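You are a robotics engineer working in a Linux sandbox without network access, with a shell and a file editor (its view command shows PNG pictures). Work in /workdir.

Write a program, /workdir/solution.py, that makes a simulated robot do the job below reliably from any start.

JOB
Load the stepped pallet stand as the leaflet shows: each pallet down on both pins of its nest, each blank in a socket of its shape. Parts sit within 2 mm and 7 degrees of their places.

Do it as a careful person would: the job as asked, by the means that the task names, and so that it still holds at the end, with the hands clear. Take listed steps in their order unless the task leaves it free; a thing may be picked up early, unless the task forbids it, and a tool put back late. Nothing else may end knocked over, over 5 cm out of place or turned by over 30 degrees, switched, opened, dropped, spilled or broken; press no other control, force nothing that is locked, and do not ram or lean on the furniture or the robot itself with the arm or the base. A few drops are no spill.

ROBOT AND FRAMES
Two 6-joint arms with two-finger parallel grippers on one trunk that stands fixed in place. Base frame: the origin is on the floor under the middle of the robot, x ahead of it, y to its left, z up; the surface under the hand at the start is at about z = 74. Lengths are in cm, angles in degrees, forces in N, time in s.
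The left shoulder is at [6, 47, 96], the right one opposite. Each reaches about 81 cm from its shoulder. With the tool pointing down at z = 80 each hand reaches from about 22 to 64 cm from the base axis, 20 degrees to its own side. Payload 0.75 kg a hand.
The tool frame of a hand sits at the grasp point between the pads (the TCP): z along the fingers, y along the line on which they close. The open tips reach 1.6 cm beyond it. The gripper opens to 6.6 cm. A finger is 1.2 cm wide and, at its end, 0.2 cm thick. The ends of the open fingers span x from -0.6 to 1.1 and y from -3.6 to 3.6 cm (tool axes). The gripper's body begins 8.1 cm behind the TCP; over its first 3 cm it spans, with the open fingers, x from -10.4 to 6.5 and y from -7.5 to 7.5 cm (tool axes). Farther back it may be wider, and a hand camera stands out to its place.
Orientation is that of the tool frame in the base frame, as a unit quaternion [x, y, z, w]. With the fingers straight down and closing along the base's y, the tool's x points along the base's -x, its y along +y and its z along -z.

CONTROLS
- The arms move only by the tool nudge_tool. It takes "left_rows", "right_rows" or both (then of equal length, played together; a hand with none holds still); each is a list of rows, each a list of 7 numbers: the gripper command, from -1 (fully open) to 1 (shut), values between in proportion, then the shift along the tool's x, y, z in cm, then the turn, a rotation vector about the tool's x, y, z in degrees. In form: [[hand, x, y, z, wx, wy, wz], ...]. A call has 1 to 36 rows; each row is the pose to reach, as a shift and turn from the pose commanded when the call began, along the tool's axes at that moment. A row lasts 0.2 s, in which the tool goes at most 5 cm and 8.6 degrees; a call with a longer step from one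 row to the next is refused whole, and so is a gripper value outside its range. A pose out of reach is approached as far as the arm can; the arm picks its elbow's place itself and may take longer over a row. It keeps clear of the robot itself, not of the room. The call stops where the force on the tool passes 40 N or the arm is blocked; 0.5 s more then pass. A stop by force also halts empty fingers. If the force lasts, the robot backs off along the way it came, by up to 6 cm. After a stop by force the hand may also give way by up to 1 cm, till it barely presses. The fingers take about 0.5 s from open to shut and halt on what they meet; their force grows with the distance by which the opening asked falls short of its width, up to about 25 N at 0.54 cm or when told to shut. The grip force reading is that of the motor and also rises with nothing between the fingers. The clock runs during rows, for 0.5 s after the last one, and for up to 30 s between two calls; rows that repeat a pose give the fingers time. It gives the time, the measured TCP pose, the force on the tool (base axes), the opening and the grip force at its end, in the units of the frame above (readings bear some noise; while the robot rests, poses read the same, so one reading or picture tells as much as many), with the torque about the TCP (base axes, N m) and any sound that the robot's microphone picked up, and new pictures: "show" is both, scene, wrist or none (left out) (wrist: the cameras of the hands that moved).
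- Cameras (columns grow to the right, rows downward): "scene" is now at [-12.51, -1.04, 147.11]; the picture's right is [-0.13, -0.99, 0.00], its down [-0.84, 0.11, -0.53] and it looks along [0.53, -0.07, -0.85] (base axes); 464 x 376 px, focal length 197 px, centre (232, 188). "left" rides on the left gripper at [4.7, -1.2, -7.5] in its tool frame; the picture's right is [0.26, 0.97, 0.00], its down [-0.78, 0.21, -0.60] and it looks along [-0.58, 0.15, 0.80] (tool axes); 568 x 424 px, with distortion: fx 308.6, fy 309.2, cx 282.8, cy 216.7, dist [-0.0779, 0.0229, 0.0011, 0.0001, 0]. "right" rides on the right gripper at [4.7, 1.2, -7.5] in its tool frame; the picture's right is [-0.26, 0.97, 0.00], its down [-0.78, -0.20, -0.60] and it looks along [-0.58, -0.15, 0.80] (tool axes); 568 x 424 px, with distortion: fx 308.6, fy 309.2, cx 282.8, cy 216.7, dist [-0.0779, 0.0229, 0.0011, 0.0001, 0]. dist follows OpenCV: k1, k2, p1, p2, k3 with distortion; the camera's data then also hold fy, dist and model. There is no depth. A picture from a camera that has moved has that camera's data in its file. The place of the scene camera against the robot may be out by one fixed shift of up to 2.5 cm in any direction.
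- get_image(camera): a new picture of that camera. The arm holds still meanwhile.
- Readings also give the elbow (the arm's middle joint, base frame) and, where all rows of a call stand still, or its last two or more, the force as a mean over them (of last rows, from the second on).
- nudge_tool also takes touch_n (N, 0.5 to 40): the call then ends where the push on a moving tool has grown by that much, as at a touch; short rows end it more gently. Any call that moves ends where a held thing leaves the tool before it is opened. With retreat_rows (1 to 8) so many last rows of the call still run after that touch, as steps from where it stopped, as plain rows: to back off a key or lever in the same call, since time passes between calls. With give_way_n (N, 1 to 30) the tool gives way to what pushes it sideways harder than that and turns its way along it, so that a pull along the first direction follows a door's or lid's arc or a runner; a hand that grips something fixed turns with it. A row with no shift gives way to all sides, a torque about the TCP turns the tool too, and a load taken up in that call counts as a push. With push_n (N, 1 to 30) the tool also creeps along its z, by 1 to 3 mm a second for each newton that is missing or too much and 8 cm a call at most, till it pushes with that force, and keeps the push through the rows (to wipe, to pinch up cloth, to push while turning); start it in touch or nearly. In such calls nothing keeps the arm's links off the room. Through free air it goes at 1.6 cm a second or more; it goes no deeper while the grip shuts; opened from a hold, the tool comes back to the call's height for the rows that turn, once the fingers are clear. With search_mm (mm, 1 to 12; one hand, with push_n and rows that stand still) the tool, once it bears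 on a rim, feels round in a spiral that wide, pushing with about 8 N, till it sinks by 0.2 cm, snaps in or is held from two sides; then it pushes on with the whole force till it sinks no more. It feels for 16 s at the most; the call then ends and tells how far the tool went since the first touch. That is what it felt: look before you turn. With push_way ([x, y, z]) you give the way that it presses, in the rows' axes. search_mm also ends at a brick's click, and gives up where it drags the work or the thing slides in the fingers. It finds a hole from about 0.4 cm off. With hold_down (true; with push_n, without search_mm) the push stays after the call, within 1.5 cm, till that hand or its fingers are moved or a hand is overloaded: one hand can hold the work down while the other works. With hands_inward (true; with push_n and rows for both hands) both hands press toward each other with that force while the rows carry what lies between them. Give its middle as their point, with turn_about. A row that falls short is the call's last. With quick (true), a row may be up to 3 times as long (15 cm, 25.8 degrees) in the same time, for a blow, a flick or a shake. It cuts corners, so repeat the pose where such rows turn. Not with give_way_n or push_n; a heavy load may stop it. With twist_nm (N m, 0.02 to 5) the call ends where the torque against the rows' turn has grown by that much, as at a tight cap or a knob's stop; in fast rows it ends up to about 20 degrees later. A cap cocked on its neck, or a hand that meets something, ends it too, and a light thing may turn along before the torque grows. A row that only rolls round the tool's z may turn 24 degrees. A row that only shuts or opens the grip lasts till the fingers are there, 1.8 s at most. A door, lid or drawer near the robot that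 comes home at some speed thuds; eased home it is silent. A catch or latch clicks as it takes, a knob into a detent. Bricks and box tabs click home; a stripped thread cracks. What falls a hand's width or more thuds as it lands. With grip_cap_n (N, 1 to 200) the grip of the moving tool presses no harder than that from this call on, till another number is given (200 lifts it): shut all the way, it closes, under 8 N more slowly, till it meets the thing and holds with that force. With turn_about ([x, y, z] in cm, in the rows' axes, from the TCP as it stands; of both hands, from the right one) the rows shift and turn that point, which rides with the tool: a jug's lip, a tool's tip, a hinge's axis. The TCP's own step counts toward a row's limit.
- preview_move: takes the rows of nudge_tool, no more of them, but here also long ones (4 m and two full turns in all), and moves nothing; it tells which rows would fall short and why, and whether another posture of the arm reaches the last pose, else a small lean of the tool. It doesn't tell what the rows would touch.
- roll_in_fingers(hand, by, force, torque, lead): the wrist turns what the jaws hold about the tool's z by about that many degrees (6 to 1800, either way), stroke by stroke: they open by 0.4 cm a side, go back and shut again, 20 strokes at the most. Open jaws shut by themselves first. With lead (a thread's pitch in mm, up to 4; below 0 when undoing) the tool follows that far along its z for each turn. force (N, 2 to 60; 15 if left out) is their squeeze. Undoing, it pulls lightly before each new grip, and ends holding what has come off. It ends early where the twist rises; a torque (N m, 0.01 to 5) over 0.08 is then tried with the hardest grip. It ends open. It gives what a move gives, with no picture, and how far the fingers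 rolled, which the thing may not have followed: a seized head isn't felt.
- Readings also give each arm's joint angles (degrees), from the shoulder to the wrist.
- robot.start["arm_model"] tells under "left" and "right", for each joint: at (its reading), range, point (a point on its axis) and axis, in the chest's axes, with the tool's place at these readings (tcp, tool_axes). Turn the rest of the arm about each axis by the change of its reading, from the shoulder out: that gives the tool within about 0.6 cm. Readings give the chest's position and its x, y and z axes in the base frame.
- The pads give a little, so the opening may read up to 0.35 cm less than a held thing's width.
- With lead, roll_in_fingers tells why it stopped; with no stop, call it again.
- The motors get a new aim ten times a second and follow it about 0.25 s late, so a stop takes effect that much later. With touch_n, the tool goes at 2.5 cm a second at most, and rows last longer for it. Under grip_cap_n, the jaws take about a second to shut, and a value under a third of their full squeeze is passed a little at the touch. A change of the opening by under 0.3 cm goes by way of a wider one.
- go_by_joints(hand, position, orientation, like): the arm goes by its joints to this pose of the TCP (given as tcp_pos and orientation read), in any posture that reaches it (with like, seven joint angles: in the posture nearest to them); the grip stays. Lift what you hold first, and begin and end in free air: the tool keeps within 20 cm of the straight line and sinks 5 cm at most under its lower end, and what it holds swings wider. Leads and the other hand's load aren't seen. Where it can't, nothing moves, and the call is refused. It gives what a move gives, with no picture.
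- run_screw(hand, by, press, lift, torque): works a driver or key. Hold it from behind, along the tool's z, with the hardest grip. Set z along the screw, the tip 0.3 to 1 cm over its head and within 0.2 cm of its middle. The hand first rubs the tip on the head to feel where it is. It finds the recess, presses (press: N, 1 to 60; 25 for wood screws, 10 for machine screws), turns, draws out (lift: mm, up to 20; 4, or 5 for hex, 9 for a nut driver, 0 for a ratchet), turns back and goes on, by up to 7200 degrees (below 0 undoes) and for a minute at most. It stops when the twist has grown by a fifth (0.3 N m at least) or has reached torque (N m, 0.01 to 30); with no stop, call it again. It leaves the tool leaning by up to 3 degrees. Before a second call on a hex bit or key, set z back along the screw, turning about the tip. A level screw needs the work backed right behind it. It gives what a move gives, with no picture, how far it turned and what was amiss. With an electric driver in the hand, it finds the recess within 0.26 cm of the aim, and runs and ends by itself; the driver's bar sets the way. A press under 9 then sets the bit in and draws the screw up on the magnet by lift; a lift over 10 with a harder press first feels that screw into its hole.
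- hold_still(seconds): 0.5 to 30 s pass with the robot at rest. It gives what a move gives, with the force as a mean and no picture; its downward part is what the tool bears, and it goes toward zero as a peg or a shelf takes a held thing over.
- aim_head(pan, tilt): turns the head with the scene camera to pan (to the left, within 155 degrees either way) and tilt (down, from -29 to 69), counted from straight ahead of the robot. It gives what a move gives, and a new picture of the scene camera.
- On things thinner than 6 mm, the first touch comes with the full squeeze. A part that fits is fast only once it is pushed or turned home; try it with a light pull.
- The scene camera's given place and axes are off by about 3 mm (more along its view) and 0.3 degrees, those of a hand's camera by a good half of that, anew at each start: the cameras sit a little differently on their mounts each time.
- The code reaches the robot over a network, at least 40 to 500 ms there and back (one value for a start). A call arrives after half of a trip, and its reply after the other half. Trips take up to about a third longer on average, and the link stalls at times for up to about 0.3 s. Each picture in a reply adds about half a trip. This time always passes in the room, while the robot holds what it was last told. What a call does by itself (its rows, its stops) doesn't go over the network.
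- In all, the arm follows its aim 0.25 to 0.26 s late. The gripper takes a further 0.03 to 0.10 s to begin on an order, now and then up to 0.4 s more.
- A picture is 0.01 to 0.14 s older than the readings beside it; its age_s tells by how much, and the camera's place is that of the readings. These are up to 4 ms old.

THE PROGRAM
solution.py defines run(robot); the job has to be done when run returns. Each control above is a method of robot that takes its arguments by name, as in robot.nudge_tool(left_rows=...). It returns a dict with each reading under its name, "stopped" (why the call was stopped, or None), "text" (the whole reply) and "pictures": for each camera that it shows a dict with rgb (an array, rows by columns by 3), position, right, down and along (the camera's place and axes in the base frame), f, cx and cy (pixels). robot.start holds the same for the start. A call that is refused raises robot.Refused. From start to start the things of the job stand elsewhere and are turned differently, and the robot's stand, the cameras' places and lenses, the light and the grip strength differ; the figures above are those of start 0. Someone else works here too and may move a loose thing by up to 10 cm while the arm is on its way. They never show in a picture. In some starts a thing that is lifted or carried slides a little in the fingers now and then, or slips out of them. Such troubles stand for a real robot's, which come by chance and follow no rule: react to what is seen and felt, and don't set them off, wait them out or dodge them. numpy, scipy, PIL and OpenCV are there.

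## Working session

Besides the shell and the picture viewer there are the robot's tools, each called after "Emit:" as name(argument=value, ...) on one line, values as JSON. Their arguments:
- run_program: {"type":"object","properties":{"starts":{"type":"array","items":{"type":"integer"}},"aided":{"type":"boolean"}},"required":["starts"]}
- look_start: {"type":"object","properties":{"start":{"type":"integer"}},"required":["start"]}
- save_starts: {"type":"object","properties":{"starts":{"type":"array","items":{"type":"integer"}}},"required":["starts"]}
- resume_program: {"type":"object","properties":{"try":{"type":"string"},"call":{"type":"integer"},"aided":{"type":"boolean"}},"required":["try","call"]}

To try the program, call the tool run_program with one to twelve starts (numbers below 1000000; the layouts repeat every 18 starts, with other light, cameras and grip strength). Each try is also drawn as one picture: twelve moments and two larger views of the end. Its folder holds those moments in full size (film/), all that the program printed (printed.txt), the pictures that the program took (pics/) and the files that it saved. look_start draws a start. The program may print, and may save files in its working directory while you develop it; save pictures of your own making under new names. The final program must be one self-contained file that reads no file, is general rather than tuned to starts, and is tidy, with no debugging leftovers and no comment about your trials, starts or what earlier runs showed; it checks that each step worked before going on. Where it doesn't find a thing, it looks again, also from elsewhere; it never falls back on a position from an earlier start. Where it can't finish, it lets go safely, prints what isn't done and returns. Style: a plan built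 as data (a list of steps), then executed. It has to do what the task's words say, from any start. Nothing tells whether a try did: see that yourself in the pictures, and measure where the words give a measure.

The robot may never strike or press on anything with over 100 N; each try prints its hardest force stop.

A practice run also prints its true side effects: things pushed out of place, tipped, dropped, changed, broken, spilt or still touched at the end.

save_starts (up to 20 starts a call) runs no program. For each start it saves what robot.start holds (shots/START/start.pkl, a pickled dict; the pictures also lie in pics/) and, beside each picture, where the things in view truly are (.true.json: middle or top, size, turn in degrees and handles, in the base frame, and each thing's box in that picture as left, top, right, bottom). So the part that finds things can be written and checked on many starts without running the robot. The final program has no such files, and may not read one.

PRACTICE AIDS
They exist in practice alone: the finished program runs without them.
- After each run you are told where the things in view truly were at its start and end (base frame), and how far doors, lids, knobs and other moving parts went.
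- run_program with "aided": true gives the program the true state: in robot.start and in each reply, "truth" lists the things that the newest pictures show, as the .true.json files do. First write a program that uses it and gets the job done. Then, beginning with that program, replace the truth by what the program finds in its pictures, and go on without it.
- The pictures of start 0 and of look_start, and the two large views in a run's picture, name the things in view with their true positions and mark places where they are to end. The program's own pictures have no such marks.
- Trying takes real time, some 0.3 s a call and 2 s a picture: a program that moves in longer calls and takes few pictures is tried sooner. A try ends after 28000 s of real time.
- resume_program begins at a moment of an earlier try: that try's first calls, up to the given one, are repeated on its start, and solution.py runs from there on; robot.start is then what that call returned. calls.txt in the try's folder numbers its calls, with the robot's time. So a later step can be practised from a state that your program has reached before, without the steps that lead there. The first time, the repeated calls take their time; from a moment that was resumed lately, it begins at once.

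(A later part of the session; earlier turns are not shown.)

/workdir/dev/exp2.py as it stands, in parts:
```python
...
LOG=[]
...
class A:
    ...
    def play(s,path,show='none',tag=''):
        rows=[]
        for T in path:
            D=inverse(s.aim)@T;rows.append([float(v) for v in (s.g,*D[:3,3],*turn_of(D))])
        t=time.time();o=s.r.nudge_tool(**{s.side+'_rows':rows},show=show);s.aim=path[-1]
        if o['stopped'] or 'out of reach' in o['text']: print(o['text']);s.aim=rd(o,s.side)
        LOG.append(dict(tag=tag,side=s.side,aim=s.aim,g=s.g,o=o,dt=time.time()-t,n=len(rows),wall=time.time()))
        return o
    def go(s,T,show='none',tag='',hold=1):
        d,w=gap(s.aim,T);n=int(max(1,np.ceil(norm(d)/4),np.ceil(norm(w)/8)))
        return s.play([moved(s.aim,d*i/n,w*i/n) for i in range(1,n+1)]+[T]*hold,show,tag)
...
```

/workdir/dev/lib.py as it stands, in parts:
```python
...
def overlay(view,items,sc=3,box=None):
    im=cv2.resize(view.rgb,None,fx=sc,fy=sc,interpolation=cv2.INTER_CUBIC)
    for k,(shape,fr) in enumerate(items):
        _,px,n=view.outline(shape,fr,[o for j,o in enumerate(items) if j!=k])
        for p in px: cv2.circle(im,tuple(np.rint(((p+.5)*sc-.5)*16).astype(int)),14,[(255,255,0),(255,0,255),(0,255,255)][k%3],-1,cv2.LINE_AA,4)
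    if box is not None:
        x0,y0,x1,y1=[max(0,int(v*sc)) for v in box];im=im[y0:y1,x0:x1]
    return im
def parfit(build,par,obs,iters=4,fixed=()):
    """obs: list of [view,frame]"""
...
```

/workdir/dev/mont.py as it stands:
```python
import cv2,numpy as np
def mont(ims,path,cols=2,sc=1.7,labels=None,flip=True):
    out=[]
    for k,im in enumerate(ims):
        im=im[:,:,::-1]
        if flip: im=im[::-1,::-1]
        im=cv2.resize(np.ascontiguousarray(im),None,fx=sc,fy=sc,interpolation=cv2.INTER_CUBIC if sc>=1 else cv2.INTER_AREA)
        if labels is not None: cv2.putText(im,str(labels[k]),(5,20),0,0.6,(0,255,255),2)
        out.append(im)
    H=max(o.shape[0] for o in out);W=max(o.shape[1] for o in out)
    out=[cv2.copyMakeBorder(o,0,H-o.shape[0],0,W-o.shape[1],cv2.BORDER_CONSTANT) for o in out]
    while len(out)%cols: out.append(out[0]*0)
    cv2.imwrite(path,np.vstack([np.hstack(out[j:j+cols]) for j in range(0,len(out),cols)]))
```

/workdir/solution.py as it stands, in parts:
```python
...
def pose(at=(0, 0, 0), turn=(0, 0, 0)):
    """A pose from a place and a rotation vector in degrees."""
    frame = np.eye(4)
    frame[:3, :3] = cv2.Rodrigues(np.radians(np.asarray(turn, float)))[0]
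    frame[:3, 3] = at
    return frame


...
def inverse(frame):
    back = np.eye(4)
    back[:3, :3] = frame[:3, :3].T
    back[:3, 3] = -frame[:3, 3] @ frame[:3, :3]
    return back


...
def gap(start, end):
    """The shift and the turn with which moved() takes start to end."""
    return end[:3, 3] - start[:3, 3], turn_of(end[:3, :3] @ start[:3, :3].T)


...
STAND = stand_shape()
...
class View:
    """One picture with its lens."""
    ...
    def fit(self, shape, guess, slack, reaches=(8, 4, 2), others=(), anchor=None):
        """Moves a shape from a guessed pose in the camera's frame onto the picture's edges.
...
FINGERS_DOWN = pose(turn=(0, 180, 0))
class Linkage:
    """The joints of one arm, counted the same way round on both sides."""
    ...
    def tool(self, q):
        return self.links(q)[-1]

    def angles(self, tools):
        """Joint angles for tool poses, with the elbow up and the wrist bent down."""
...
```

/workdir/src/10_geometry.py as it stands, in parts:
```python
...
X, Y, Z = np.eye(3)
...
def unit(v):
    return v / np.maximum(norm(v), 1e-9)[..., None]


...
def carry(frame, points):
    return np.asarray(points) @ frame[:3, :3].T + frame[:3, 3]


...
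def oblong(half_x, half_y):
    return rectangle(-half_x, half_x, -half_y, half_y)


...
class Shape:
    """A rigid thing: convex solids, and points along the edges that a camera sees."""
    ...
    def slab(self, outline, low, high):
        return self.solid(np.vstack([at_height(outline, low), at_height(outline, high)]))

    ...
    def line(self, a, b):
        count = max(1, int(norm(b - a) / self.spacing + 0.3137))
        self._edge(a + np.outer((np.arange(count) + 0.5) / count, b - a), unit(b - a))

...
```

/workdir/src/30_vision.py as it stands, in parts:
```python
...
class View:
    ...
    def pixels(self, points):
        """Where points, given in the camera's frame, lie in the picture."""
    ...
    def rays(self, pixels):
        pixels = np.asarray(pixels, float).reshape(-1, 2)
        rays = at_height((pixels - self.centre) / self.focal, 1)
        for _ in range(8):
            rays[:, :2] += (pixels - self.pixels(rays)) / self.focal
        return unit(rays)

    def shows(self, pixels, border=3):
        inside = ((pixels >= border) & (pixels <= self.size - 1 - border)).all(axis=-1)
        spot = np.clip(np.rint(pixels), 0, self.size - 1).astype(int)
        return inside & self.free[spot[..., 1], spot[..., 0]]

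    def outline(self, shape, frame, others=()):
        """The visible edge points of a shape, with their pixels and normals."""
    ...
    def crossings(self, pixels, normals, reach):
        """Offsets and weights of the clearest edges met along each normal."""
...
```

```bash
cd /workdir; sed -n '1,/^def run/p' dev/exp2.py | head -n -1 > dev/expbase.py; cat > dev/exp3.py <<'E'
def run(robot):
    robot.start.setdefault('arm_model',pickle.load(open('/workdir/shots/0/start.pkl','rb'))['arm_model'])
    a=A(robot,'right')
    LOG.append(dict(tag='start',o=robot.start,aim=a.aim))
    o=robot.get_image(camera='right');print([k for k in o]);LOG.append(dict(tag='img',o=o,aim=a.aim))
    robot.hold_still(seconds=2);LOG.append(dict(tag='held',o=robot.get_image(camera='right'),aim=a.aim))
    def P(p,yaw,tilt): return pose(p,tilt)@pose(turn=yaw*Z)@FINGERS_DOWN
    for T in (P((42,-33,96),0,(0,27,0)),P((54,-35,98),0,(0,17,0)),None,P((42,-33,95),0,(0,27,0)),None,P((42,-33,95),0,(0,0,0)),P((62,-35,93),150,(0,0,0)),P((64,-35,93),150,(0,0,0)),None,P((64,-35,95),150,(0,0,0)),P((64,-35,91),150,(0,0,0)),P((55,-35,95),150,(0,0,0))):
        if T is None:a.play([a.aim],'wrist','again')
        else:a.go(T,'wrist','view',0)
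    pickle.dump(LOG,open('log.pkl','wb'))
E
cat src/*.py dev/expbase.py dev/exp3.py > solution.py
cat > dev/an5.py <<'E'
from lib import *
s=pickle.load(open('shots/0/start.pkl','rb'));K=Linkage(s['arm_model']['right'],np.array(s['chest position']))
M=pickle.load(open('dev/an3.pkl','rb'))['runs/004_start0/log.pkl'][0]
x=np.array([-0.31,0.27,-0.53,1.7,-1.37,-1.47,0.02,0.05,-0.09,0.08,0.18,0.11]);S=pose((43.18,-34.77,74.01),.32*Z)
def model(read): return K.tool(K.angles(read@inverse(M))+x[:6])@M@pose(x[6:9],x[9:12])
for l in pickle.load(open(sorted(glob.glob('runs/*/log.pkl'))[-1],'rb')):
    v=View(l['o']['pictures']['right']);v.free=cv2.erode((v.rgb.max(2)>70).astype(np.uint8),np.ones((5,5)))>0;g=inverse(model(v.read))@S
    ft=max([v.fit(STAND,pose(turn=(a,b,0))@g,[2]*3+[4]*3,(12,6,3,2)) for a,b in((0,0),(2,2),(-2,2),(2,-2),(-2,-2))],key=lambda f:f.share)
    print(l['tag'],l['o'].get('time'),'%.2f'%ft.share,*gap(model(v.read)@inverse(M),S@inverse(ft.pose)@inverse(M)),K.angles(S@inverse(ft.pose)@inverse(M))-K.angles(model(v.read)@inverse(M)),K.angles(v.read@inverse(M)),l['o'].get('right_joint angles'))
E
```

```text
(no output)
```

Emit:
resume_program(try="003_start0", call=6)

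```text
start 0: the program ran to its end; ended at 41 s after 15 calls; force stops 0; side effects: none; picture: runs/005_start0/film.png
truly, at the start (base frame, cm): blue pallet middle [28.8, -2.8, 75.2], turned -103.0 degrees; small aluminium block middle [68.4, -58.8, 75.7], turned 47.0 degrees; red pallet middle [26.7, -13.5, 75.2], turned -78.0 degrees; round brass blank middle [60.7, -56.0, 75.7], turned 29.0 degrees; green pallet middle [30.7, 10.7, 75.2], turned -89.0 degrees; hexagon steel blank middle [57.4, -74.6, 75.7], turned 29.0 degrees; green pallet middle [42.5, 16.5, 75.2], turned -153.0 degrees; hexagon steel blank middle [41.2, -66.5, 76.1], turned -78.0 degrees; blue pallet middle [43.0, 2.3, 75.2], turned -72.0 degrees; small aluminium block middle [39.8, -86.0, 75.7], turned 153.0 degrees; red pallet middle [44.0, -12.0, 75.2], turned 144.0 degrees; round brass blank middle [61.6, -43.8, 75.7], turned 109.0 degrees; red pallet middle [65.3, -30.2, 75.2], turned -15.0 degrees; round brass blank middle [30.1, -84.6, 75.7], turned 149.0 degrees; green pallet middle [53.2, 7.2, 75.2], turned -107.0 degrees; hexagon steel blank middle [25.0, -48.6, 75.7], turned 175.0 degrees
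truly, at the end (base frame, cm): blue pallet middle [28.8, -2.8, 75.2], turned -103.0 degrees; small aluminium block middle [68.4, -58.8, 75.7], turned 47.0 degrees; red pallet middle [26.7, -13.5, 75.2], turned -78.0 degrees; round brass blank middle [60.7, -56.0, 75.7], turned 29.0 degrees; green pallet middle [30.7, 10.7, 75.2], turned -89.0 degrees; hexagon steel blank middle [57.4, -74.6, 75.7], turned 29.0 degrees; green pallet middle [42.5, 16.5, 75.2], turned -153.0 degrees; hexagon steel blank middle [41.2, -66.5, 76.1], turned -78.0 degrees; blue pallet middle [43.0, 2.3, 75.2], turned -72.0 degrees; red pallet middle [44.0, -12.0, 75.2], turned 144.0 degrees; red pallet middle [65.3, -30.2, 75.2], turned -15.0 degrees; round brass blank middle [30.1, -84.6, 75.7], turned 149.0 degrees; green pallet middle [53.2, 7.2, 75.2], turned -107.0 degrees; hexagon steel blank middle [25.0, -48.6, 75.7], turned 175.0 degrees; blue pallet middle [60.1, -6.2, 75.2], turned 153.0 degrees; small aluminium block middle [66.7, -45.2, 75.7], turned 105.0 degrees
]
right_tcp_pos: [62.62, -34.75, 93.92]
right_orientation: [0.966, -0.259, 0.004, -0.003]
right_wrist_force: [-8.9, -1.0, -2.8]
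right_moment: [-0.18, 0.33, -0.03]
right_gripper_width: 6.59
right_finger_force: 0.0
right_joint angles: [12.2, 57.5, 0.0, 19.4, 0.2, 102.5, -137.8]
right_elbow: [33.75, -40.83, 107.14]
right hand out of reach, approached as far as the arm can: row 1 (row 1: the arm is stretched; short by 1.6 cm and 0.0 degrees)
right joints allow a turn about the tool's z of: [310.0, -30.0]
chest position: [0.0, 0.0, 96.02]
chest axes: [[1.0, 0.0, 0.0], [0.0, 1.0, 0.0], [0.0, 0.0, 1.0]]
head pan, tilt: [-7.2, 57.7]
time: 37.1
left_tcp_pos: [29.85, 34.9, 104.84]
left_orientation: [0.001, 1.0, -0.004, -0.002]
left_wrist_force: [2.3, -1.0, 0.5]
left_moment: [0.14, 0.1, 0.04]
left_gripper_width: 6.61
left_finger_force: 0.1
left_joint angles: [26.5, -17.2, 0.0, 110.3, 0.5, 87.0, 26.4]
left_elbow: [2.86, 48.57, 126.36]
right_tcp_pos: [62.95, -34.75, 94.64]
right_orientation: [0.966, -0.26, 0.014, -0.009]
right_wrist_force: [-7.2, -0.3, -0.7]
right_moment: [0.02, -0.36, -0.05]
right_gripper_width: 6.59
right_finger_force: 0.1
right_joint angles: [12.1, 58.2, 0.0, 16.6, 0.2, 103.3, -137.8]
right_elbow: [33.9, -40.68, 106.73]
right hand out of reach, approached as far as the arm can: row 1 (row 1: the arm is stretched; short by 1.7 cm and 1.0 degrees)
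right joints allow a turn about the tool's z of: [310.0, -30.0]
chest position: [0.0, 0.0, 96.02]
chest axes: [[1.0, 0.0, 0.0], [0.0, 1.0, 0.0], [0.0, 0.0, 1.0]]
head pan, tilt: [-7.2, 57.7]
time: 38.5
left_tcp_pos: [29.85, 34.9, 104.85]
left_orientation: [0.001, 1.0, -0.004, -0.002]
left_wrist_force: [2.0, -2.2, 0.2]
left_moment: [0.1, 0.07, 0.02]
left_gripper_width: 6.61
left_finger_force: 0.0
left_joint angles: [26.5, -17.3, 0.0, 110.3, 0.5, 87.0, 26.4]
left_elbow: [2.86, 48.57, 126.36]
right_tcp_pos: [63.31, -34.77, 93.06]
right_orientation: [0.966, -0.259, 0.011, -0.006]
right_wrist_force: [-10.0, -1.9, 0.1]
right_moment: [0.0, -0.24, -0.03]
right_gripper_width: 6.59
right_finger_force: 0.0
right_joint angles: [12.0, 60.3, 0.0, 15.5, 0.1, 102.7, -138.0]
right_elbow: [34.45, -41.07, 105.69]
right hand out of reach, approached as far as the arm can: row 1 (row 1: the arm is stretched; short by 1.9 cm and 1.0 degrees)
right joints allow a turn about the tool's z of: [310.0, -30.0]
chest position: [0.0, 0.0, 96.02]
chest axes: [[1.0, 0.0, 0.0], [0.0, 1.0, 0.0], [0.0, 0.0, 1.0]]
head pan, tilt: [-7.2, 57.7]
```

```bash
cd /workdir; python3 dev/an5.py
```

```text
start 14.7 0.80 [-1.06 -0.27 -0.81] [-0.63  2.31 -0.02] [ 0.02 -0.05  2.41  0.01  0.02  0.04] [ 15.49  26.3   78.43   6.81 101.79  15.28] [15.5, 26.3, 0.0, 78.4, 6.9, 101.9, 15.3]
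img None 0.82 [-0.03  0.02 -0.01] [-0.    0.01 -0.03] [ 0.02 -0.04  0.09  0.02 -0.04  0.05] [ 15.5   26.32  77.96   6.81 101.85  15.3 ] None
held None 0.79 [-0.02  0.01  0.  ] [-0.01 -0.02 -0.  ] [ 0.03 -0.04  0.05  0.   -0.03  0.03] [ 15.51  26.24  77.74   6.85 101.83  15.32] None
view 20.1 0.79 [ 0.   -0.07 -0.11] [-0.18  0.04 -0.01] [-0.02  0.07  0.09 -0.16 -0.07  0.01] [ 17.3   25.    77.74   7.78 102.39  17.17] [17.3, 25.0, 0.0, 77.8, 7.8, 102.4, 17.1]
view 21.9 0.78 [-0.05  0.09  0.2 ] [ 0.12 -0.49 -0.09] [ 0.09 -0.76  0.95  0.02 -0.71  0.11] [ 12.52  45.27  33.51   4.65 115.91  14.01] [12.5, 45.2, 0.0, 33.6, 4.7, 115.9, 13.9]
again 23.2 0.77 [-0.1   0.03  0.  ] [-0.   -0.08 -0.11] [ 0.06 -0.63  1.16 -0.02 -0.63  0.09] [ 12.46  45.37  33.09   4.51 115.92  13.77] [12.5, 45.3, 0.0, 33.2, 4.5, 115.9, 13.8]
view 25.0 0.79 [0.07 0.   0.1 ] [-0.02 -0.1  -0.  ] [-0.    0.02 -0.26 -0.04  0.15  0.04] [ 17.14  25.79  78.1    7.61 100.63  16.73] [17.2, 25.7, 0.0, 78.2, 7.6, 100.7, 16.7]
again 26.3 0.74 [-0.01  0.01  0.01] [-0.03 -0.04 -0.01] [ 0.03 -0.04  0.03 -0.03 -0.03  0.05] [ 17.16  25.62  78.41   7.64 100.55  16.75] [17.2, 25.6, 0.0, 78.4, 7.6, 100.6, 16.7]
view 28.3 0.84 [-0.01  0.06 -0.  ] [ 0.07 -0.04  0.05] [ 0.06 -0.    0.01  0.05 -0.07 -0.  ] [21.01  8.45 99.63  0.08 70.87 21.12] [21.1, 8.5, 0.0, 99.5, 0.1, 71.0, 21.1]
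view 33.2 0.73 [0.15 0.02 0.54] [ 0.43 -1.03 -0.38] [-0.07 -1.01  0.97  0.18 -1.07  0.31] [  12.14   53.4    25.77    0.12   98.86 -137.68] [12.2, 53.0, 0.0, 26.6, 0.1, 98.4, -137.7]
view 34.5 0.73 [0.32 0.06 1.21] [ 0.65 -2.2  -0.29] [-0.07 -2.78  3.22  0.16 -2.72  0.18] [  12.08   58.22   17.99    0.13  103.18 -137.86] [12.2, 57.5, 0.0, 19.4, 0.2, 102.5, -137.8]
again 35.8 0.73 [-0.24 -0.07 -0.11] [ 0.2   0.04 -0.35] [-0.09 -4.95 10.05  0.16 -5.11  0.16] [  12.     60.25   12.46    0.14  105.26 -137.89] [12.1, 58.1, 0.0, 16.7, 0.2, 103.1, -137.8]
view 37.1 0.72 [-0.24 -0.08 -0.11] [ 0.18  0.05 -0.36] [-0.09 -4.97 10.09  0.14 -5.12  0.16] [  12.     59.8    13.41    0.16  104.95 -137.9 ] [12.1, 58.2, 0.0, 16.6, 0.2, 103.3, -137.8]
view 38.5 0.74 [-0.22 -0.03 -0.13] [ 0.18  0.15 -0.35] [-0.05 -4.33  8.89  0.17 -4.45  0.22] [  11.95   62.47   11.23    0.03  104.87 -138.04] [12.0, 60.3, 0.0, 15.5, 0.1, 102.7, -138.0]
view 40.4 0.28 [-1.42 -0.35 -0.85] [-0.36  2.82 -0.44] [-0.14 -0.77  3.01  0.28  0.59  0.27] [  13.22   32.26   66.11    0.05   82.53 -136.68] [13.3, 32.2, 0.0, 66.3, 0.1, 82.4, -136.6]
```

```bash
cd /workdir; cat > dev/t.py <<'E'
from lib import *
L=[l for l in pickle.load(open('runs/004_start0/log.pkl','rb')) if l['tag']=='finger']
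print([l['o']['right_gripper_width'] for l in L])
mont([(255*(L[k]['o']['pictures']['right']['rgb']/255)**.55).astype(np.uint8) for k in (0,1,2,3)],'pics/a.png',sc=1.6)
E
python3 dev/t.py
```

```text
[6.59, 4.6, 3.0, 2.08, 0.01]
```

View /workdir/pics/a.png

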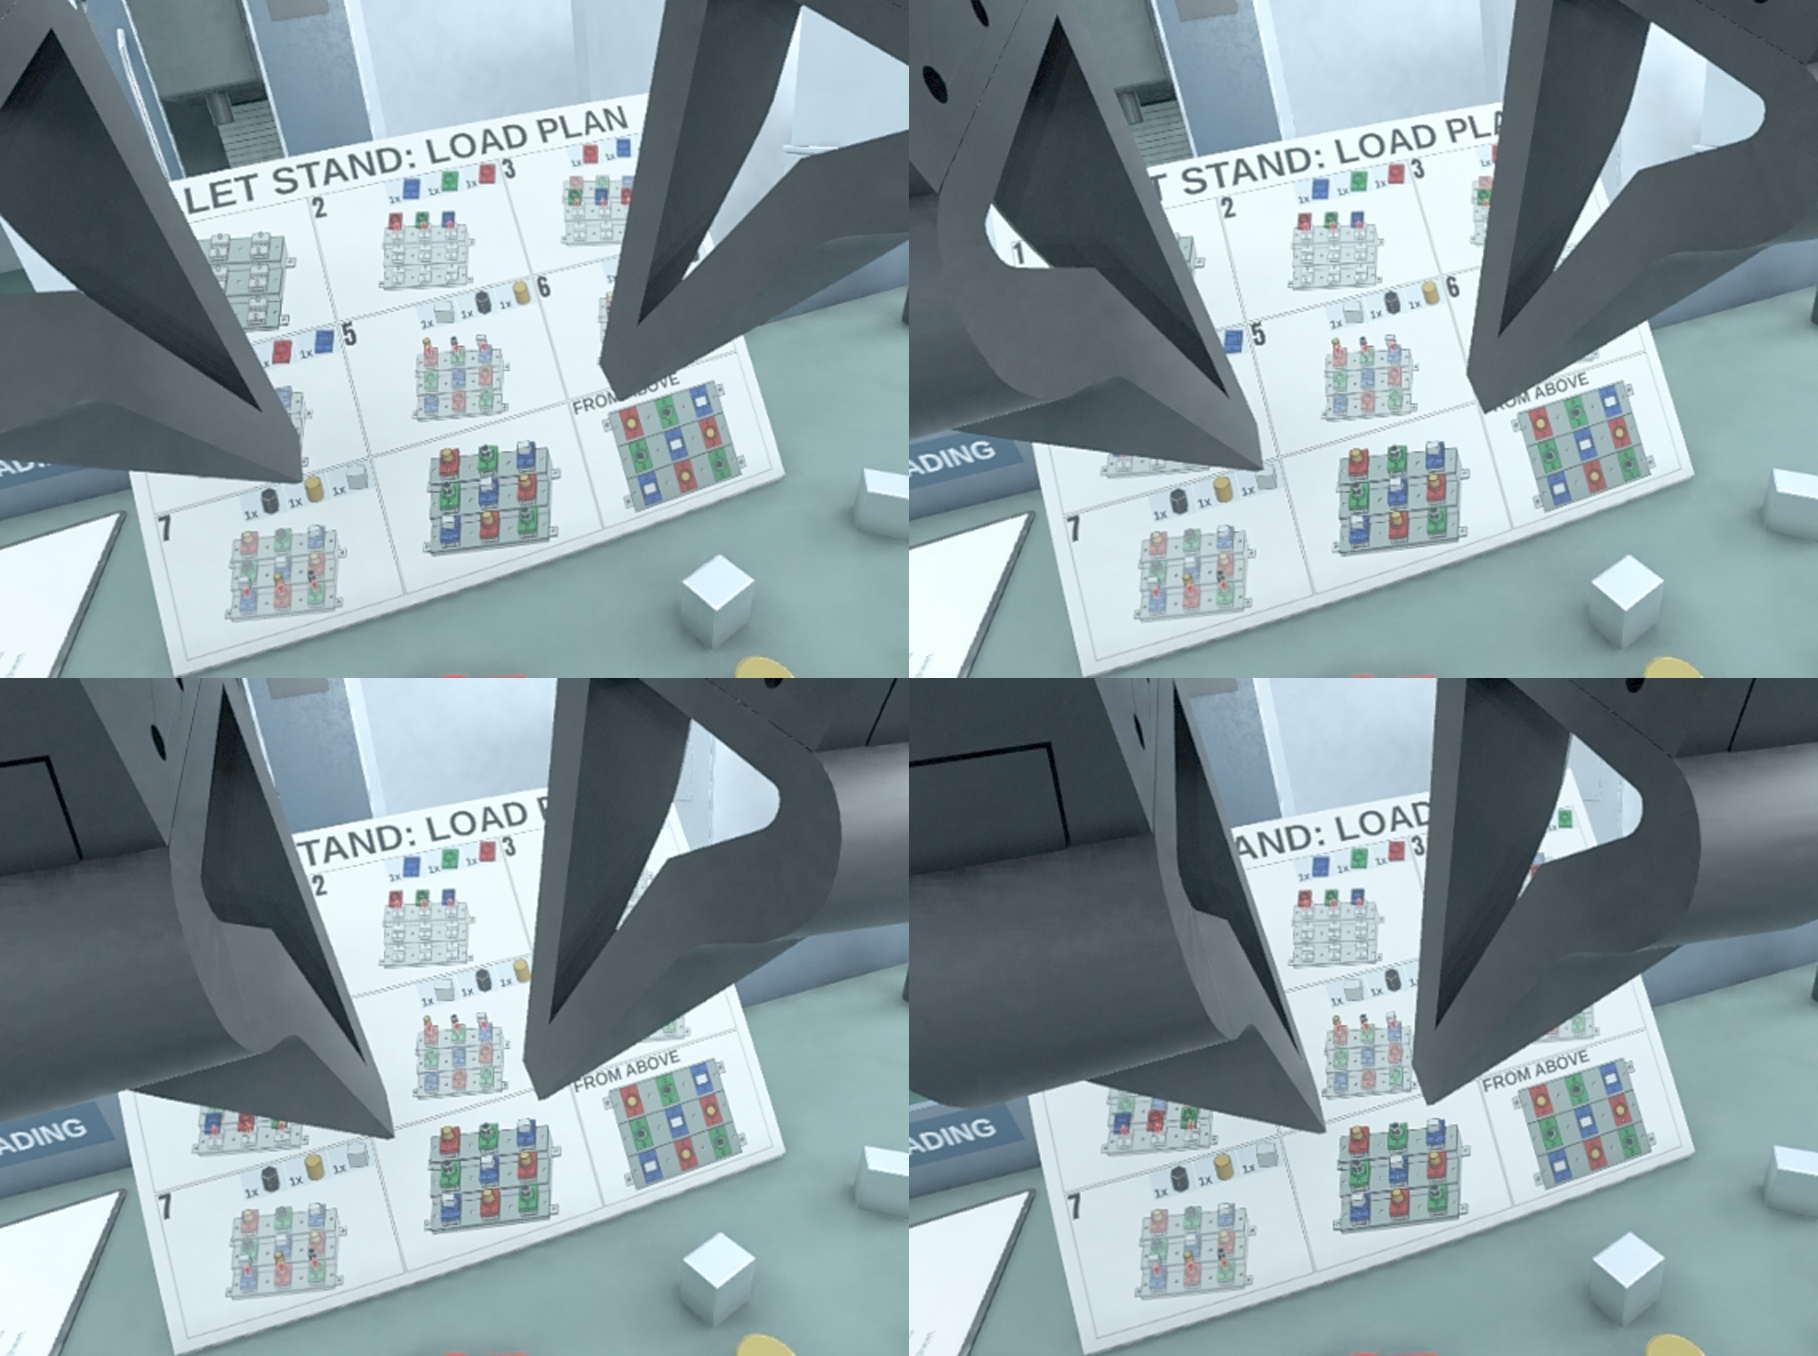

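```bash
cd /workdir; cat > dev/t.py <<'E'
from lib import *
L=[l for l in pickle.load(open('runs/004_start0/log.pkl','rb')) if l['tag']=='finger']
M=pickle.load(open('dev/an3.pkl','rb'))['runs/004_start0/log.pkl'][0]@pose((0.02,0.05,-0.09),(0.08,0.18,0.11))
v=View(L[0]['o']['pictures']['right']);W=[6.59,4.6,3.0,2.08];O=[(0,0),(909,0),(0,678),(909,678)]
uv=lambda k,p:np.array([567,423])-((np.array(p)-O[k]+.5)/1.6-.5)
def P(X,k,s):return np.array([X[0],s*(W[k]/2+X[1]),X[2]])
A=[((301,483),(621,401)),((1262,471),(1486,413)),((392,1138),(540,1100)),((1326,1132),(1427,1105))]
B=[((298,437),(600,363)),((1257,426),(1468,375)),((386,1095),(524,1060)),((1318,1090),(1413,1065))]
H=[((262,412),(637,326)),((1227,399),(1498,338)),((361,1065),(549,1024)),((1299,1058),(1435,1030))]
def res(x):
    Mi=inverse(pose((0,x[9],0))@M)
    return np.concatenate([v.pixels(carry(Mi,P(x[3*j:3*j+3],k,s)))-uv(k,C[k][i]) for j,C in enumerate((A,B,H)) for k in range(4) for i,s in enumerate((1,-1))])
r=least_squares(res,[1,0,1.5,-.5,0,1.5,0,0,0,0]);print(r.x,np.abs(r.fun).max());M=pose((0,r.x[9],0))@M;print(M[:3,3])
def onplane(k,s,p,y=0.03):
    d=M[:3,:3]@v.rays(uv(k,p))[0];t=(s*(W[k]/2+y)-M[1,3])/d[1];return (M[:3,3]+t*d)[[0,2]]
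print('far',[onplane(k,s,p) for k,s,p in((0,1,(98,32)),(0,-1,(666,0)),(1,1,(1072,0)),(1,-1,(1520,0)),(2,-1,(557,678)),(3,-1,(1437,678)))])
print('knuckle',[onplane(2,-1,p) for p in((720,678),(810,752),(835,790),(841,840),(832,895),(812,930),(795,942),(740,944),(690,952))])
# outer edge: planes through the camera
E=[((0,452),(909,236)),((920,428),(1800,237)),((124,1091),(795,942)),((1085,1081),(1645,950))]
for k in range(4):
  for i,s in enumerate((1,-1)):
    a,b=(M[:3,:3]@v.rays(uv(k,p))[0] for p in(A[k][i],E[k][i]));n=unit(np.cross(a,b));n*=np.sign(n[0]);d=n@M[:3,3]-n[1]*s*W[k]/2;print(k,s,(n*[1,s,1]).round(3),d.round(3))
Kn=[(1,1,(920,428)),(2,1,(0,1122)),(2,1,(124,1091)),(3,1,(1085,1081)),(3,1,(975,1105)),(2,-1,(909,912)),(3,-1,(1818,905))]
for k,s,p in Kn:
    d=M[:3,:3]@v.rays(uv(k,p))[0];print('kn',d[0]/d[2],s*(M[1,3]+d[1]/d[2]*3.3)-W[k]/2)
E
python3 dev/t.py
```

```text
[ 0.84  0.02  1.49 -0.1  -0.01  1.44  0.09  0.24 -0.12  0.02] 1.566277370096543
[ 4.69  1.27 -7.64]
far [array([-1.01, -5.74]), array([-1.66, -5.17]), array([ 0.26, -6.31]), array([-1.39, -5.33]), array([-1.24, -5.44]), array([-1.01, -5.55])]
knuckle [array([ 1.43, -6.35]), array([ 2.42, -6.29]), array([ 2.71, -6.2 ]), array([ 2.92, -6.01]), array([ 3.08, -5.73]), array([ 3.12, -5.47]), array([ 3.07, -5.31]), array([ 2.72, -4.93]), array([ 2.33, -4.44])]
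0 1 [0.9  0.32 0.31] 1.237
0 -1 [0.93 0.23 0.28] 1.186
1 1 [0.88 0.34 0.33] 1.265
1 -1 [0.93 0.23 0.3 ] 1.222
2 1 [0.85 0.38 0.35] 1.256
2 -1 [0.91 0.28 0.3 ] 1.201
3 1 [0.83 0.42 0.36] 1.245
3 -1 [0.89 0.34 0.29] 1.16
kn -0.7099428785061378 1.8657135748997709
kn -0.6728399611007032 2.714747151734426
kn -0.6848299710097755 1.801902530450306
kn -0.6816426412300884 1.8651079574983709
kn -0.6805312708307371 2.6958895471227198
kn -0.7118786635969573 2.692849278681501
kn -0.7384638702722071 3.241218128360452
```

```bash
cd /workdir; cat >> dev/t.py <<'E'
print('---')
Mi=inverse(M)
def linefit(obs,a,z,x0):
    def res(x):
        r=[]
        for k,s,p in obs:
            n=unit(np.cross(carry(Mi,P(a,k,s)),carry(Mi,P([x[0],x[1],z],k,s))));r.append(308*n@v.rays(uv(k,p))[0])
        return r
    r=least_squares(res,x0);print(r.x,z,r.fun)
linefit(((0,1,(98,32)),(0,-1,(666,0)),(1,1,(1072,0)),(1,-1,(1520,0)),(2,1,(237,678)),(3,1,(1184,678)),(2,-1,(557,678)),(3,-1,(1437,678))),r.x[3:6],-6,[-1,0])
linefit([(k,s,E[k][i]) for k in range(4) for i,s in enumerate((1,-1))],r.x[:3]+[0,.1,0],-5,[2,1])
E
python3 dev/t.py | sed -n '/---/,$p'
cat > dev/fit_bl.py <<'E'
from lib import *
L=pickle.load(open('runs/003_start0/log.pkl','rb'))
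s0=pickle.load(open('shots/0/start.pkl','rb'));K=Linkage(s0['arm_model']['right'],np.array(s0['chest position']))
M=pickle.load(open('dev/an3.pkl','rb'))['runs/004_start0/log.pkl'][0]
x=np.array([-0.31,0.27,-0.53,1.7,-1.37,-1.47,0.02,0.05,-0.09,0.08,0.18,0.11]);S=pose((43.18,-34.77,74.01),.32*Z)
def model(read): return K.tool(K.angles(read@inverse(M))+x[:6])@M@pose(x[6:9],x[9:12])
ims={}
for k in list(range(1,14))+list(range(23,31)):
    v=View(L[k]['o']['pictures']['right']);C=inverse(model(v.read))
    for t in L[k]['o']['truth']:
        if 'pallet' in t['name']:continue
        c=carry(C,t['centre']);p=v.pixels(c)
        if c[2]>0 and v.shows(p,30):
            r=int(850/c[2]);ims.setdefault(t['name'],[]).append((c[2],k,cv2.resize(cv2.getRectSubPix(v.rgb,(2*r,2*r),tuple(p)),(300,300),interpolation=cv2.INTER_CUBIC)))
sel=[e for n in ims for e in sorted(ims[n],key=lambda e:e[0])[:6]]
mont([e[2] for e in sel],'pics/a.png',cols=6,sc=1,labels=['%d %.0f'%(e[1],e[0]) for e in sel])
E
python3 dev/fit_bl.py
```

```text
---
[-2.9   0.75] -6 [ 2.13 -0.51 -1.73  1.5   0.36  0.14 -0.34  0.25]
[1.91 3.46] -5 [ 1.3   0.06 -2.24  5.11 -0.87  0.1   0.22 -7.96]
```

View /workdir/pics/a.png

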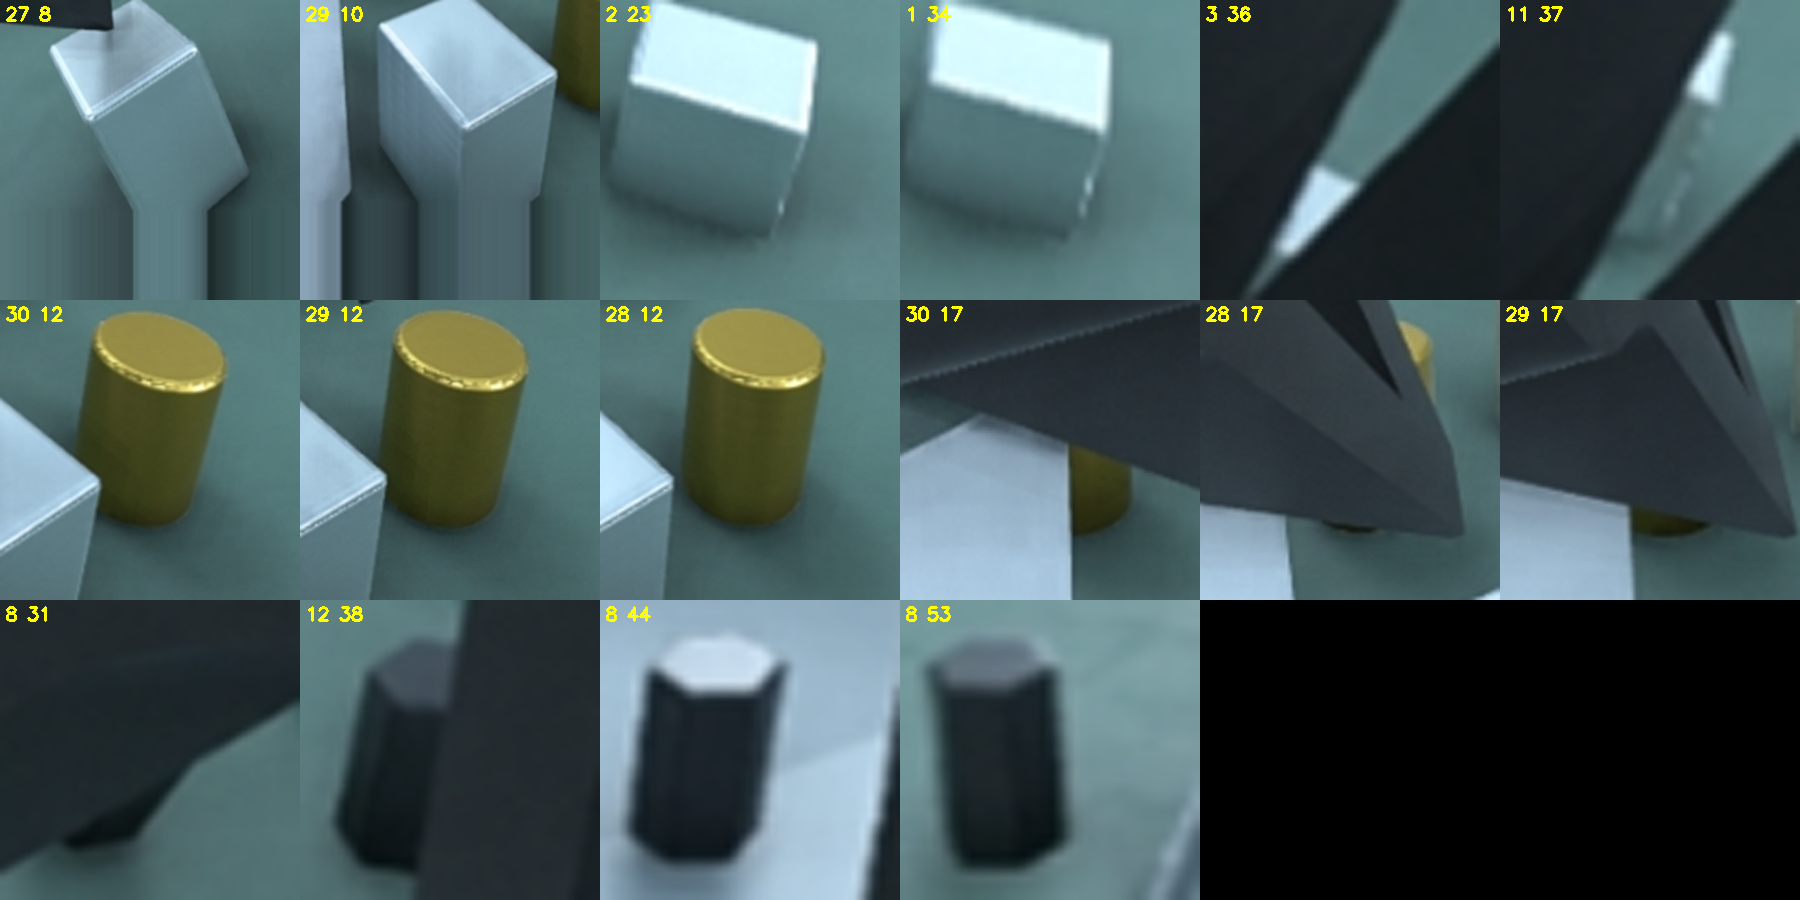

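```bash
cd /workdir
cat > dev/t.py <<'E'
from lib import *
L=pickle.load(open('runs/003_start0/log.pkl','rb'))
s0=pickle.load(open('shots/0/start.pkl','rb'));K=Linkage(s0['arm_model']['right'],np.array(s0['chest position']))
M=pickle.load(open('dev/an3.pkl','rb'))['runs/004_start0/log.pkl'][0]
x=np.array([-0.31,0.27,-0.53,1.7,-1.37,-1.47,0.02,0.05,-0.09,0.08,0.18,0.11]);S=pose((43.18,-34.77,74.01),.32*Z)
def model(read): return K.tool(K.angles(read@inverse(M))+x[:6])@M@pose(x[6:9],x[9:12])
O={1:(0,0),2:(909,0),4:(0,678),7:(909,678),8:(0,0),10:(909,0),11:(0,678),12:(909,678)}
def ray(k,p):
    if k==0: v=View(s0['pictures']['right']);uv=np.array([567,423])-((np.array(p)+.5)/1.7-.5)
    else: v=View(L[k]['o']['pictures']['right']);uv=np.array([567,423])-((np.array(p)-O[k]+.5)/1.6-.5)
    C=model(v.read);return C[:3,3],C[:3,:3]@v.rays(uv)[0]
def tri(n,*obs):
    A=0;b=0
    for k,p in obs:
        o,d=ray(k,p);P=np.eye(3)-np.outer(d,d);A=A+P;b=b+P@o
    X=np.linalg.solve(A,b);print(n,X);return X
def onz(n,k,p,z):
    o,d=ray(k,p);X=o+d*(z-o[2])/d[2];print(n,X);return X
a=onz('leaf bl',1,(146,666),74);b=onz('leaf br',1,(681,500),74);onz('leaf br',2,(1517,460),74);onz('leaf bl',0,(318,290),74)
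tri('centre',(1,(584,473)),(2,(1375,420)),(11,(551,827)),(7,(1452,797)))
c=tri('brass icon 6',(1,(547,314)),(2,(1323,190)),(0,(581,80)))
n=unit(np.cross(b-a,c-a));print(n,np.degrees(np.arcsin(n[2])));u=unit(b-a);w=np.cross(n,u)
def onb(nm,k,p):
    o,d=ray(k,p);X=o+d*((a-o)@n)/(d@n);print(nm,X,((X-a)@u).round(2),((X-a)@w).round(2))
for nm,k,p in(('tr',1,(592,142)),('br',1,(681,498)),('centre',2,(1375,420)),('p11',2,(1316,393)),('p33',2,(1440,446)),('p13',2,(1412,368)),('g br',2,(1500,448)),('g 2,0',2,(1272,520)),('g 1,0',2,(1018,592)),('g 2,1',2,(1232,362)),('g 2,2',2,(1192,202)),('g 2,3',2,(1152,37)),('g 0,0',1,(157,648)),('g33',1,(593,180))):onb(nm,k,p)
tri('tray far left',(8,(506,44)),(12,(1177,705)))
tri('tray near right',(8,(764,188)),(12,(1466,762)),(0,(874,574)))
for z in(75.5,):
  for k,p in((8,(506,44)),(12,(1177,705)),(8,(764,188)),(12,(1466,762)),(0,(874,574)),(0,(905,297)),(0,(752,385)),(12,(1402,680)),(12,(1262,800)),(12,(1180,790))):onz('tray',k,p,z)
ims=[]
for i in(0,2,9,11,14):
    s=pickle.load(open(f'shots/{i}/start.pkl','rb'));v=View(s['pictures']['scene']);print(v.read[:3,3],v.focal)
for i in (9,14):
    s=pickle.load(open(f'shots/{i}/start.pkl','rb'));v=View(s['pictures']['scene'])
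    g=np.stack(np.meshgrid(np.arange(30,-15,-.2),np.arange(70,-70,-.2),[83.3],indexing='ij'),-1)[:,:,0]
    im=cv2.remap(v.rgb,v.pixels(carry(inverse(v.read),g)).astype(np.float32),None,cv2.INTER_CUBIC);im[::50]=255;im[:,::50]=255;ims.append(im)
mont(ims,'pics/a.png',cols=1,sc=1,flip=False)
E
python3 dev/t.py
```

```text
leaf bl [ 73.69 -13.88  74.  ]
leaf br [ 75.06 -56.45  74.  ]
leaf br [ 74.98 -56.39  74.  ]
leaf bl [ 73.66 -14.09  74.  ]
centre [ 76.94 -48.54  78.28]
brass icon 6 [ 83.29 -48.52  89.39]
[-0.88 -0.03  0.48] 28.84538293068568
tr [ 89.65 -55.65 100.53] 42.26 30.29
br [ 75.14 -56.49  74.14] 42.63 0.16
centre [ 77.07 -48.58  78.11] 34.79 4.69
p11 [ 78.11 -45.73  80.17] 31.97 7.04
p33 [ 75.96 -51.94  75.89] 38.11 2.16
p13 [ 78.27 -51.28  80.13] 37.53 7.0
g br [ 75.5  -55.51  74.85] 41.66 0.97
g 2,0 [ 74.97 -41.76  74.7 ] 27.91 0.8
g 1,0 [ 74.51 -27.99  74.67] 14.13 0.77
g 2,1 [ 79.32 -41.76  82.59] 28.05 9.81
g 2,2 [ 83.48 -41.67  90.14] 28.09 18.43
g 2,3 [ 87.7  -41.55  97.81] 28.1 27.18
g 0,0 [ 74.23 -14.93  74.92] 1.06 1.05
g33 [ 88.15 -54.95  97.84] 41.51 27.22
tray far left [ 53.58 -74.46  76.94]
tray near right [ 29.76 -55.48  75.76]
tray [ 54.3  -77.66  75.5 ]
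tray [ 54.05 -78.09  75.5 ]
tray [ 29.49 -56.    75.5 ]
tray [ 29.69 -55.69  75.5 ]
tray [ 29.82 -55.68  75.5 ]
tray [ 54.15 -78.07  75.5 ]
tray [ 48.29 -55.17  75.5 ]
tray [ 30.13 -72.98  75.5 ]
tray [ 47.3  -56.54  75.5 ]
tray [ 54.13 -60.96  75.5 ]
[-12.51  -1.04 147.11] [196.9 196.9]
[-11.53  -2.46 148.55] [217.4 217.4]
[-12.97  -0.78 146.66] [231.6 231.6]
[-12.36  -2.2  147.49] [184.5 184.5]
[-12.56  -1.45 147.12] [193.1 193.1]
```

View /workdir/pics/a.png

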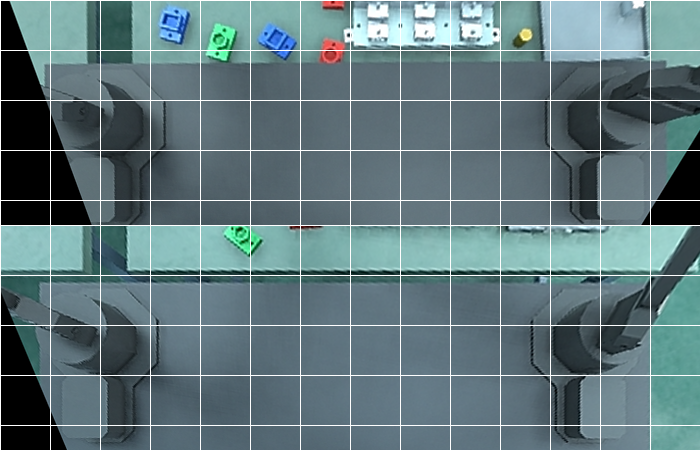

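```bash
cd /workdir; cat > dev/fit_fing.py <<'E'
from lib import *
def rd(o,side='right'): return pose(o[side+'_tcp_pos'],Rotation.from_quat(o[side+'_orientation']).as_rotvec(degrees=True))
def shape(w,p):
    s=Shape(0.1);s.slab(oblong(.1,.1),-30,-29)
    for e in(1,-1):
        P=lambda x,y,z:np.array([x,e*(w/2+y),z])
        a,b=P(p[0],0,1.58),P(p[1],0,1.58)
        s.line(a+(b-a)*.15,a+(b-a)*.85);s.line(P(p[2],p[3],1.3),P(p[4],p[5],-4));s.line(P(p[6],p[7],1.3),P(p[8],p[9],-2))
    return s
p0=np.array([.84,-.1,-.21,.02,-2.2,.56,.89,.26,1.43,1.95])
obs=[];mounts=[]
for i in range(18):
    s=pickle.load(open(f'shots/{i}/start.pkl','rb'))
    for side in('left','right'):
        v=View(s['pictures'][side]);obs.append((v,s[side+'_gripper_width'],len(mounts)));mounts.append(inverse(rd(s,side))@v.read)
for f,(M,_) in pickle.load(open('dev/an3.pkl','rb')).items():
    for l in pickle.load(open(f,'rb')):
        if l['tag']=='finger' and l['g']<1:obs.append((View(l['o']['pictures']['right']),l['o']['right_gripper_width'],len(mounts)))
    mounts.append(M)
print(np.array([m[:3,3] for m in mounts]).T)
D=np.zeros((len(mounts),3));p=p0.copy()
for v,w,m in obs:
    f=v.fit(shape(w,p),inverse(mounts[m]),[.4]*3+[.01]*3,(24,12,6,3));D[m]=-(mounts[m]@f.pose)[:3,3]
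for it in range(4):
    data=[]
    for v,w,m in obs:
        s=shape(w,p);fr=inverse(pose(D[m])@mounts[m]);P,px,n=v.outline(s,fr);off,wt=v.crossings(px,n,4);ok=wt[:,0]>.7
        Q=(px+off[:,:1]*n)[ok];P=P[ok];seg=np.where(P[:,2]>1.5,0,np.where(P[:,0]<0,1,2));data.append((v.rays(Q),seg,np.sign(P[:,1]),w,m))
    def res(x):
        p=x[:10];D=x[10:].reshape(-1,3);r=[]
        A=np.array([[p[0],0,1.58],[p[2],p[3],1.3],[p[6],p[7],1.3]]);B=np.array([[p[1],0,1.58],[p[4],p[5],-4],[p[8],p[9],-2]])
        for rays,seg,e,w,m in data:
            fr=inverse(pose(D[m])@mounts[m]);g=lambda A:carry(fr,np.c_[A[seg,0],e*(w/2+A[seg,1]),A[seg,2]])
            r.append(308*(unit(np.cross(g(A),g(B)))*rays).sum(1)*(3 if m>=36 else 1))
        return np.r_[np.concatenate(r),D.ravel()*3,(p-p0)*3]
    r=least_squares(res,np.r_[p,D.ravel()],loss='soft_l1',max_nfev=8);p=r.x[:10];D=r.x[10:].reshape(-1,3);print(list(p.round(3)),np.median(abs(r.fun)))
print(np.array([d@m[:3,:3] for d,m in zip(D,mounts)]).T,D.mean(0))
for i in range(18):
    P=np.array([t['centre'] for f in glob.glob(f'shots/{i}/pics/*.true.json') for t in json.load(open(f))['things'] if 'pallet' in t['name']])
    print(i,np.unique(np.hypot(P[:,0]-6,abs(P[:,1])-47).round(0))[-3:],end='; ')
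E
time python3 dev/fit_fing.py
```

```text
[[ 4.72  4.67  4.69  4.72  4.74  4.68  4.7   4.74  4.73  4.65  4.71  4.68  4.71  4.75  4.71  4.69  4.71  4.7   4.71  4.79  4.74  4.67  4.69  4.74  4.71  4.72  4.73
   4.7   4.71  4.65  4.74  4.69  4.73  4.65  4.71  4.72  4.68  4.72]
 [-1.26  1.23 -1.24  1.25 -1.25  1.26 -1.25  1.19 -1.23  1.25 -1.27  1.28 -1.24  1.22 -1.26  1.31 -1.3   1.3  -1.26  1.28 -1.24  1.27 -1.23  1.21 -1.21  1.23 -1.2
   1.16 -1.26  1.26 -1.26  1.28 -1.26  1.23 -1.22  1.23  1.23  1.29]
 [-7.6  -7.54 -7.57 -7.55 -7.58 -7.54 -7.57 -7.58 -7.59 -7.54 -7.59 -7.54 -7.59 -7.54 -7.58 -7.55 -7.61 -7.52 -7.59 -7.52 -7.56 -7.54 -7.6  -7.53 -7.59 -7.56 -7.59
  -7.54 -7.59 -7.52 -7.59 -7.54 -7.6  -7.53 -7.59 -7.5  -7.54 -7.54]]
[np.float64(0.84), np.float64(-0.1), np.float64(-0.229), np.float64(0.013), np.float64(-2.194), np.float64(0.565), np.float64(0.872), np.float64(0.367), np.float64(1.513), np.float64(1.87)] 0.19544189061438094
[np.float64(0.84), np.float64(-0.1), np.float64(-0.228), np.float64(0.014), np.float64(-2.194), np.float64(0.564), np.float64(0.87), np.float64(0.371), np.float64(1.515), np.float64(1.867)] 0.19524142396237515
[np.float64(0.84), np.float64(-0.1), np.float64(-0.228), np.float64(0.014), np.float64(-2.194), np.float64(0.565), np.float64(0.87), np.float64(0.371), np.float64(1.515), np.float64(1.866)] 0.1950756067692686
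[np.float64(0.84), np.float64(-0.1), np.float64(-0.228), np.float64(0.014), np.float64(-2.194), np.float64(0.565), np.float64(0.87), np.float64(0.372), np.float64(1.515), np.float64(1.866)] 0.19507157402860287
[[-0.19  0.04 -0.01 -0.04  0.    0.21  0.06 -0.07  0.01  0.01  0.03 -0.21 -0.02 -0.02 -0.05 -0.1  -0.01  0.21 -0.3  -0.16 -0.04  0.03  0.03  0.2  -0.12 -0.05  0.01
   0.18  0.2   0.15  0.1  -0.1  -0.    0.08  0.22 -0.01  0.05 -0.  ]
 [ 0.1  -0.01 -0.01 -0.01 -0.04  0.21  0.06 -0.28  0.13  0.09 -0.01 -0.15 -0.04  0.05  0.11 -0.02 -0.08 -0.13 -0.03  0.34  0.15  0.13 -0.18 -0.01 -0.18 -0.21  0.06
  -0.19 -0.2   0.07  0.02  0.04 -0.04  0.07 -0.06  0.27 -0.02  0.04]
 [ 0.04 -0.12  0.03 -0.23  0.17 -0.22 -0.05  0.06 -0.18  0.08 -0.05  0.12  0.2   0.01 -0.19  0.27  0.33  0.17  0.02  0.06 -0.04 -0.11  0.22  0.12  0.15  0.16  0.11
  -0.02 -0.05 -0.39  0.08 -0.24  0.07 -0.16 -0.04 -0.01 -0.09 -0.55]] [ 0.    0.01 -0.01]
0 [52. 58. 62.]; 1 [53. 54. 59.]; 2 [52. 61. 63.]; 3 [53. 59. 65.]; 4 [54. 55. 61.]; 5 [55. 60. 65.]; 6 [54. 57. 63.]; 7 [55. 62. 65.]; 8 [58. 62. 66.]; 9 [52. 53. 57.]; 10 [56. 58. 62.]; 11 [63. 69. 72.]; 12 [55. 60. 63.]; 13 [56. 57. 63.]; 14 [55. 59. 68.]; 15 [54. 60. 69.]; 16 [56. 58. 65.]; 17 [58. 62. 66.]; 
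real	0m12.723s
user	0m15.374s
sys	0m0.496s
```

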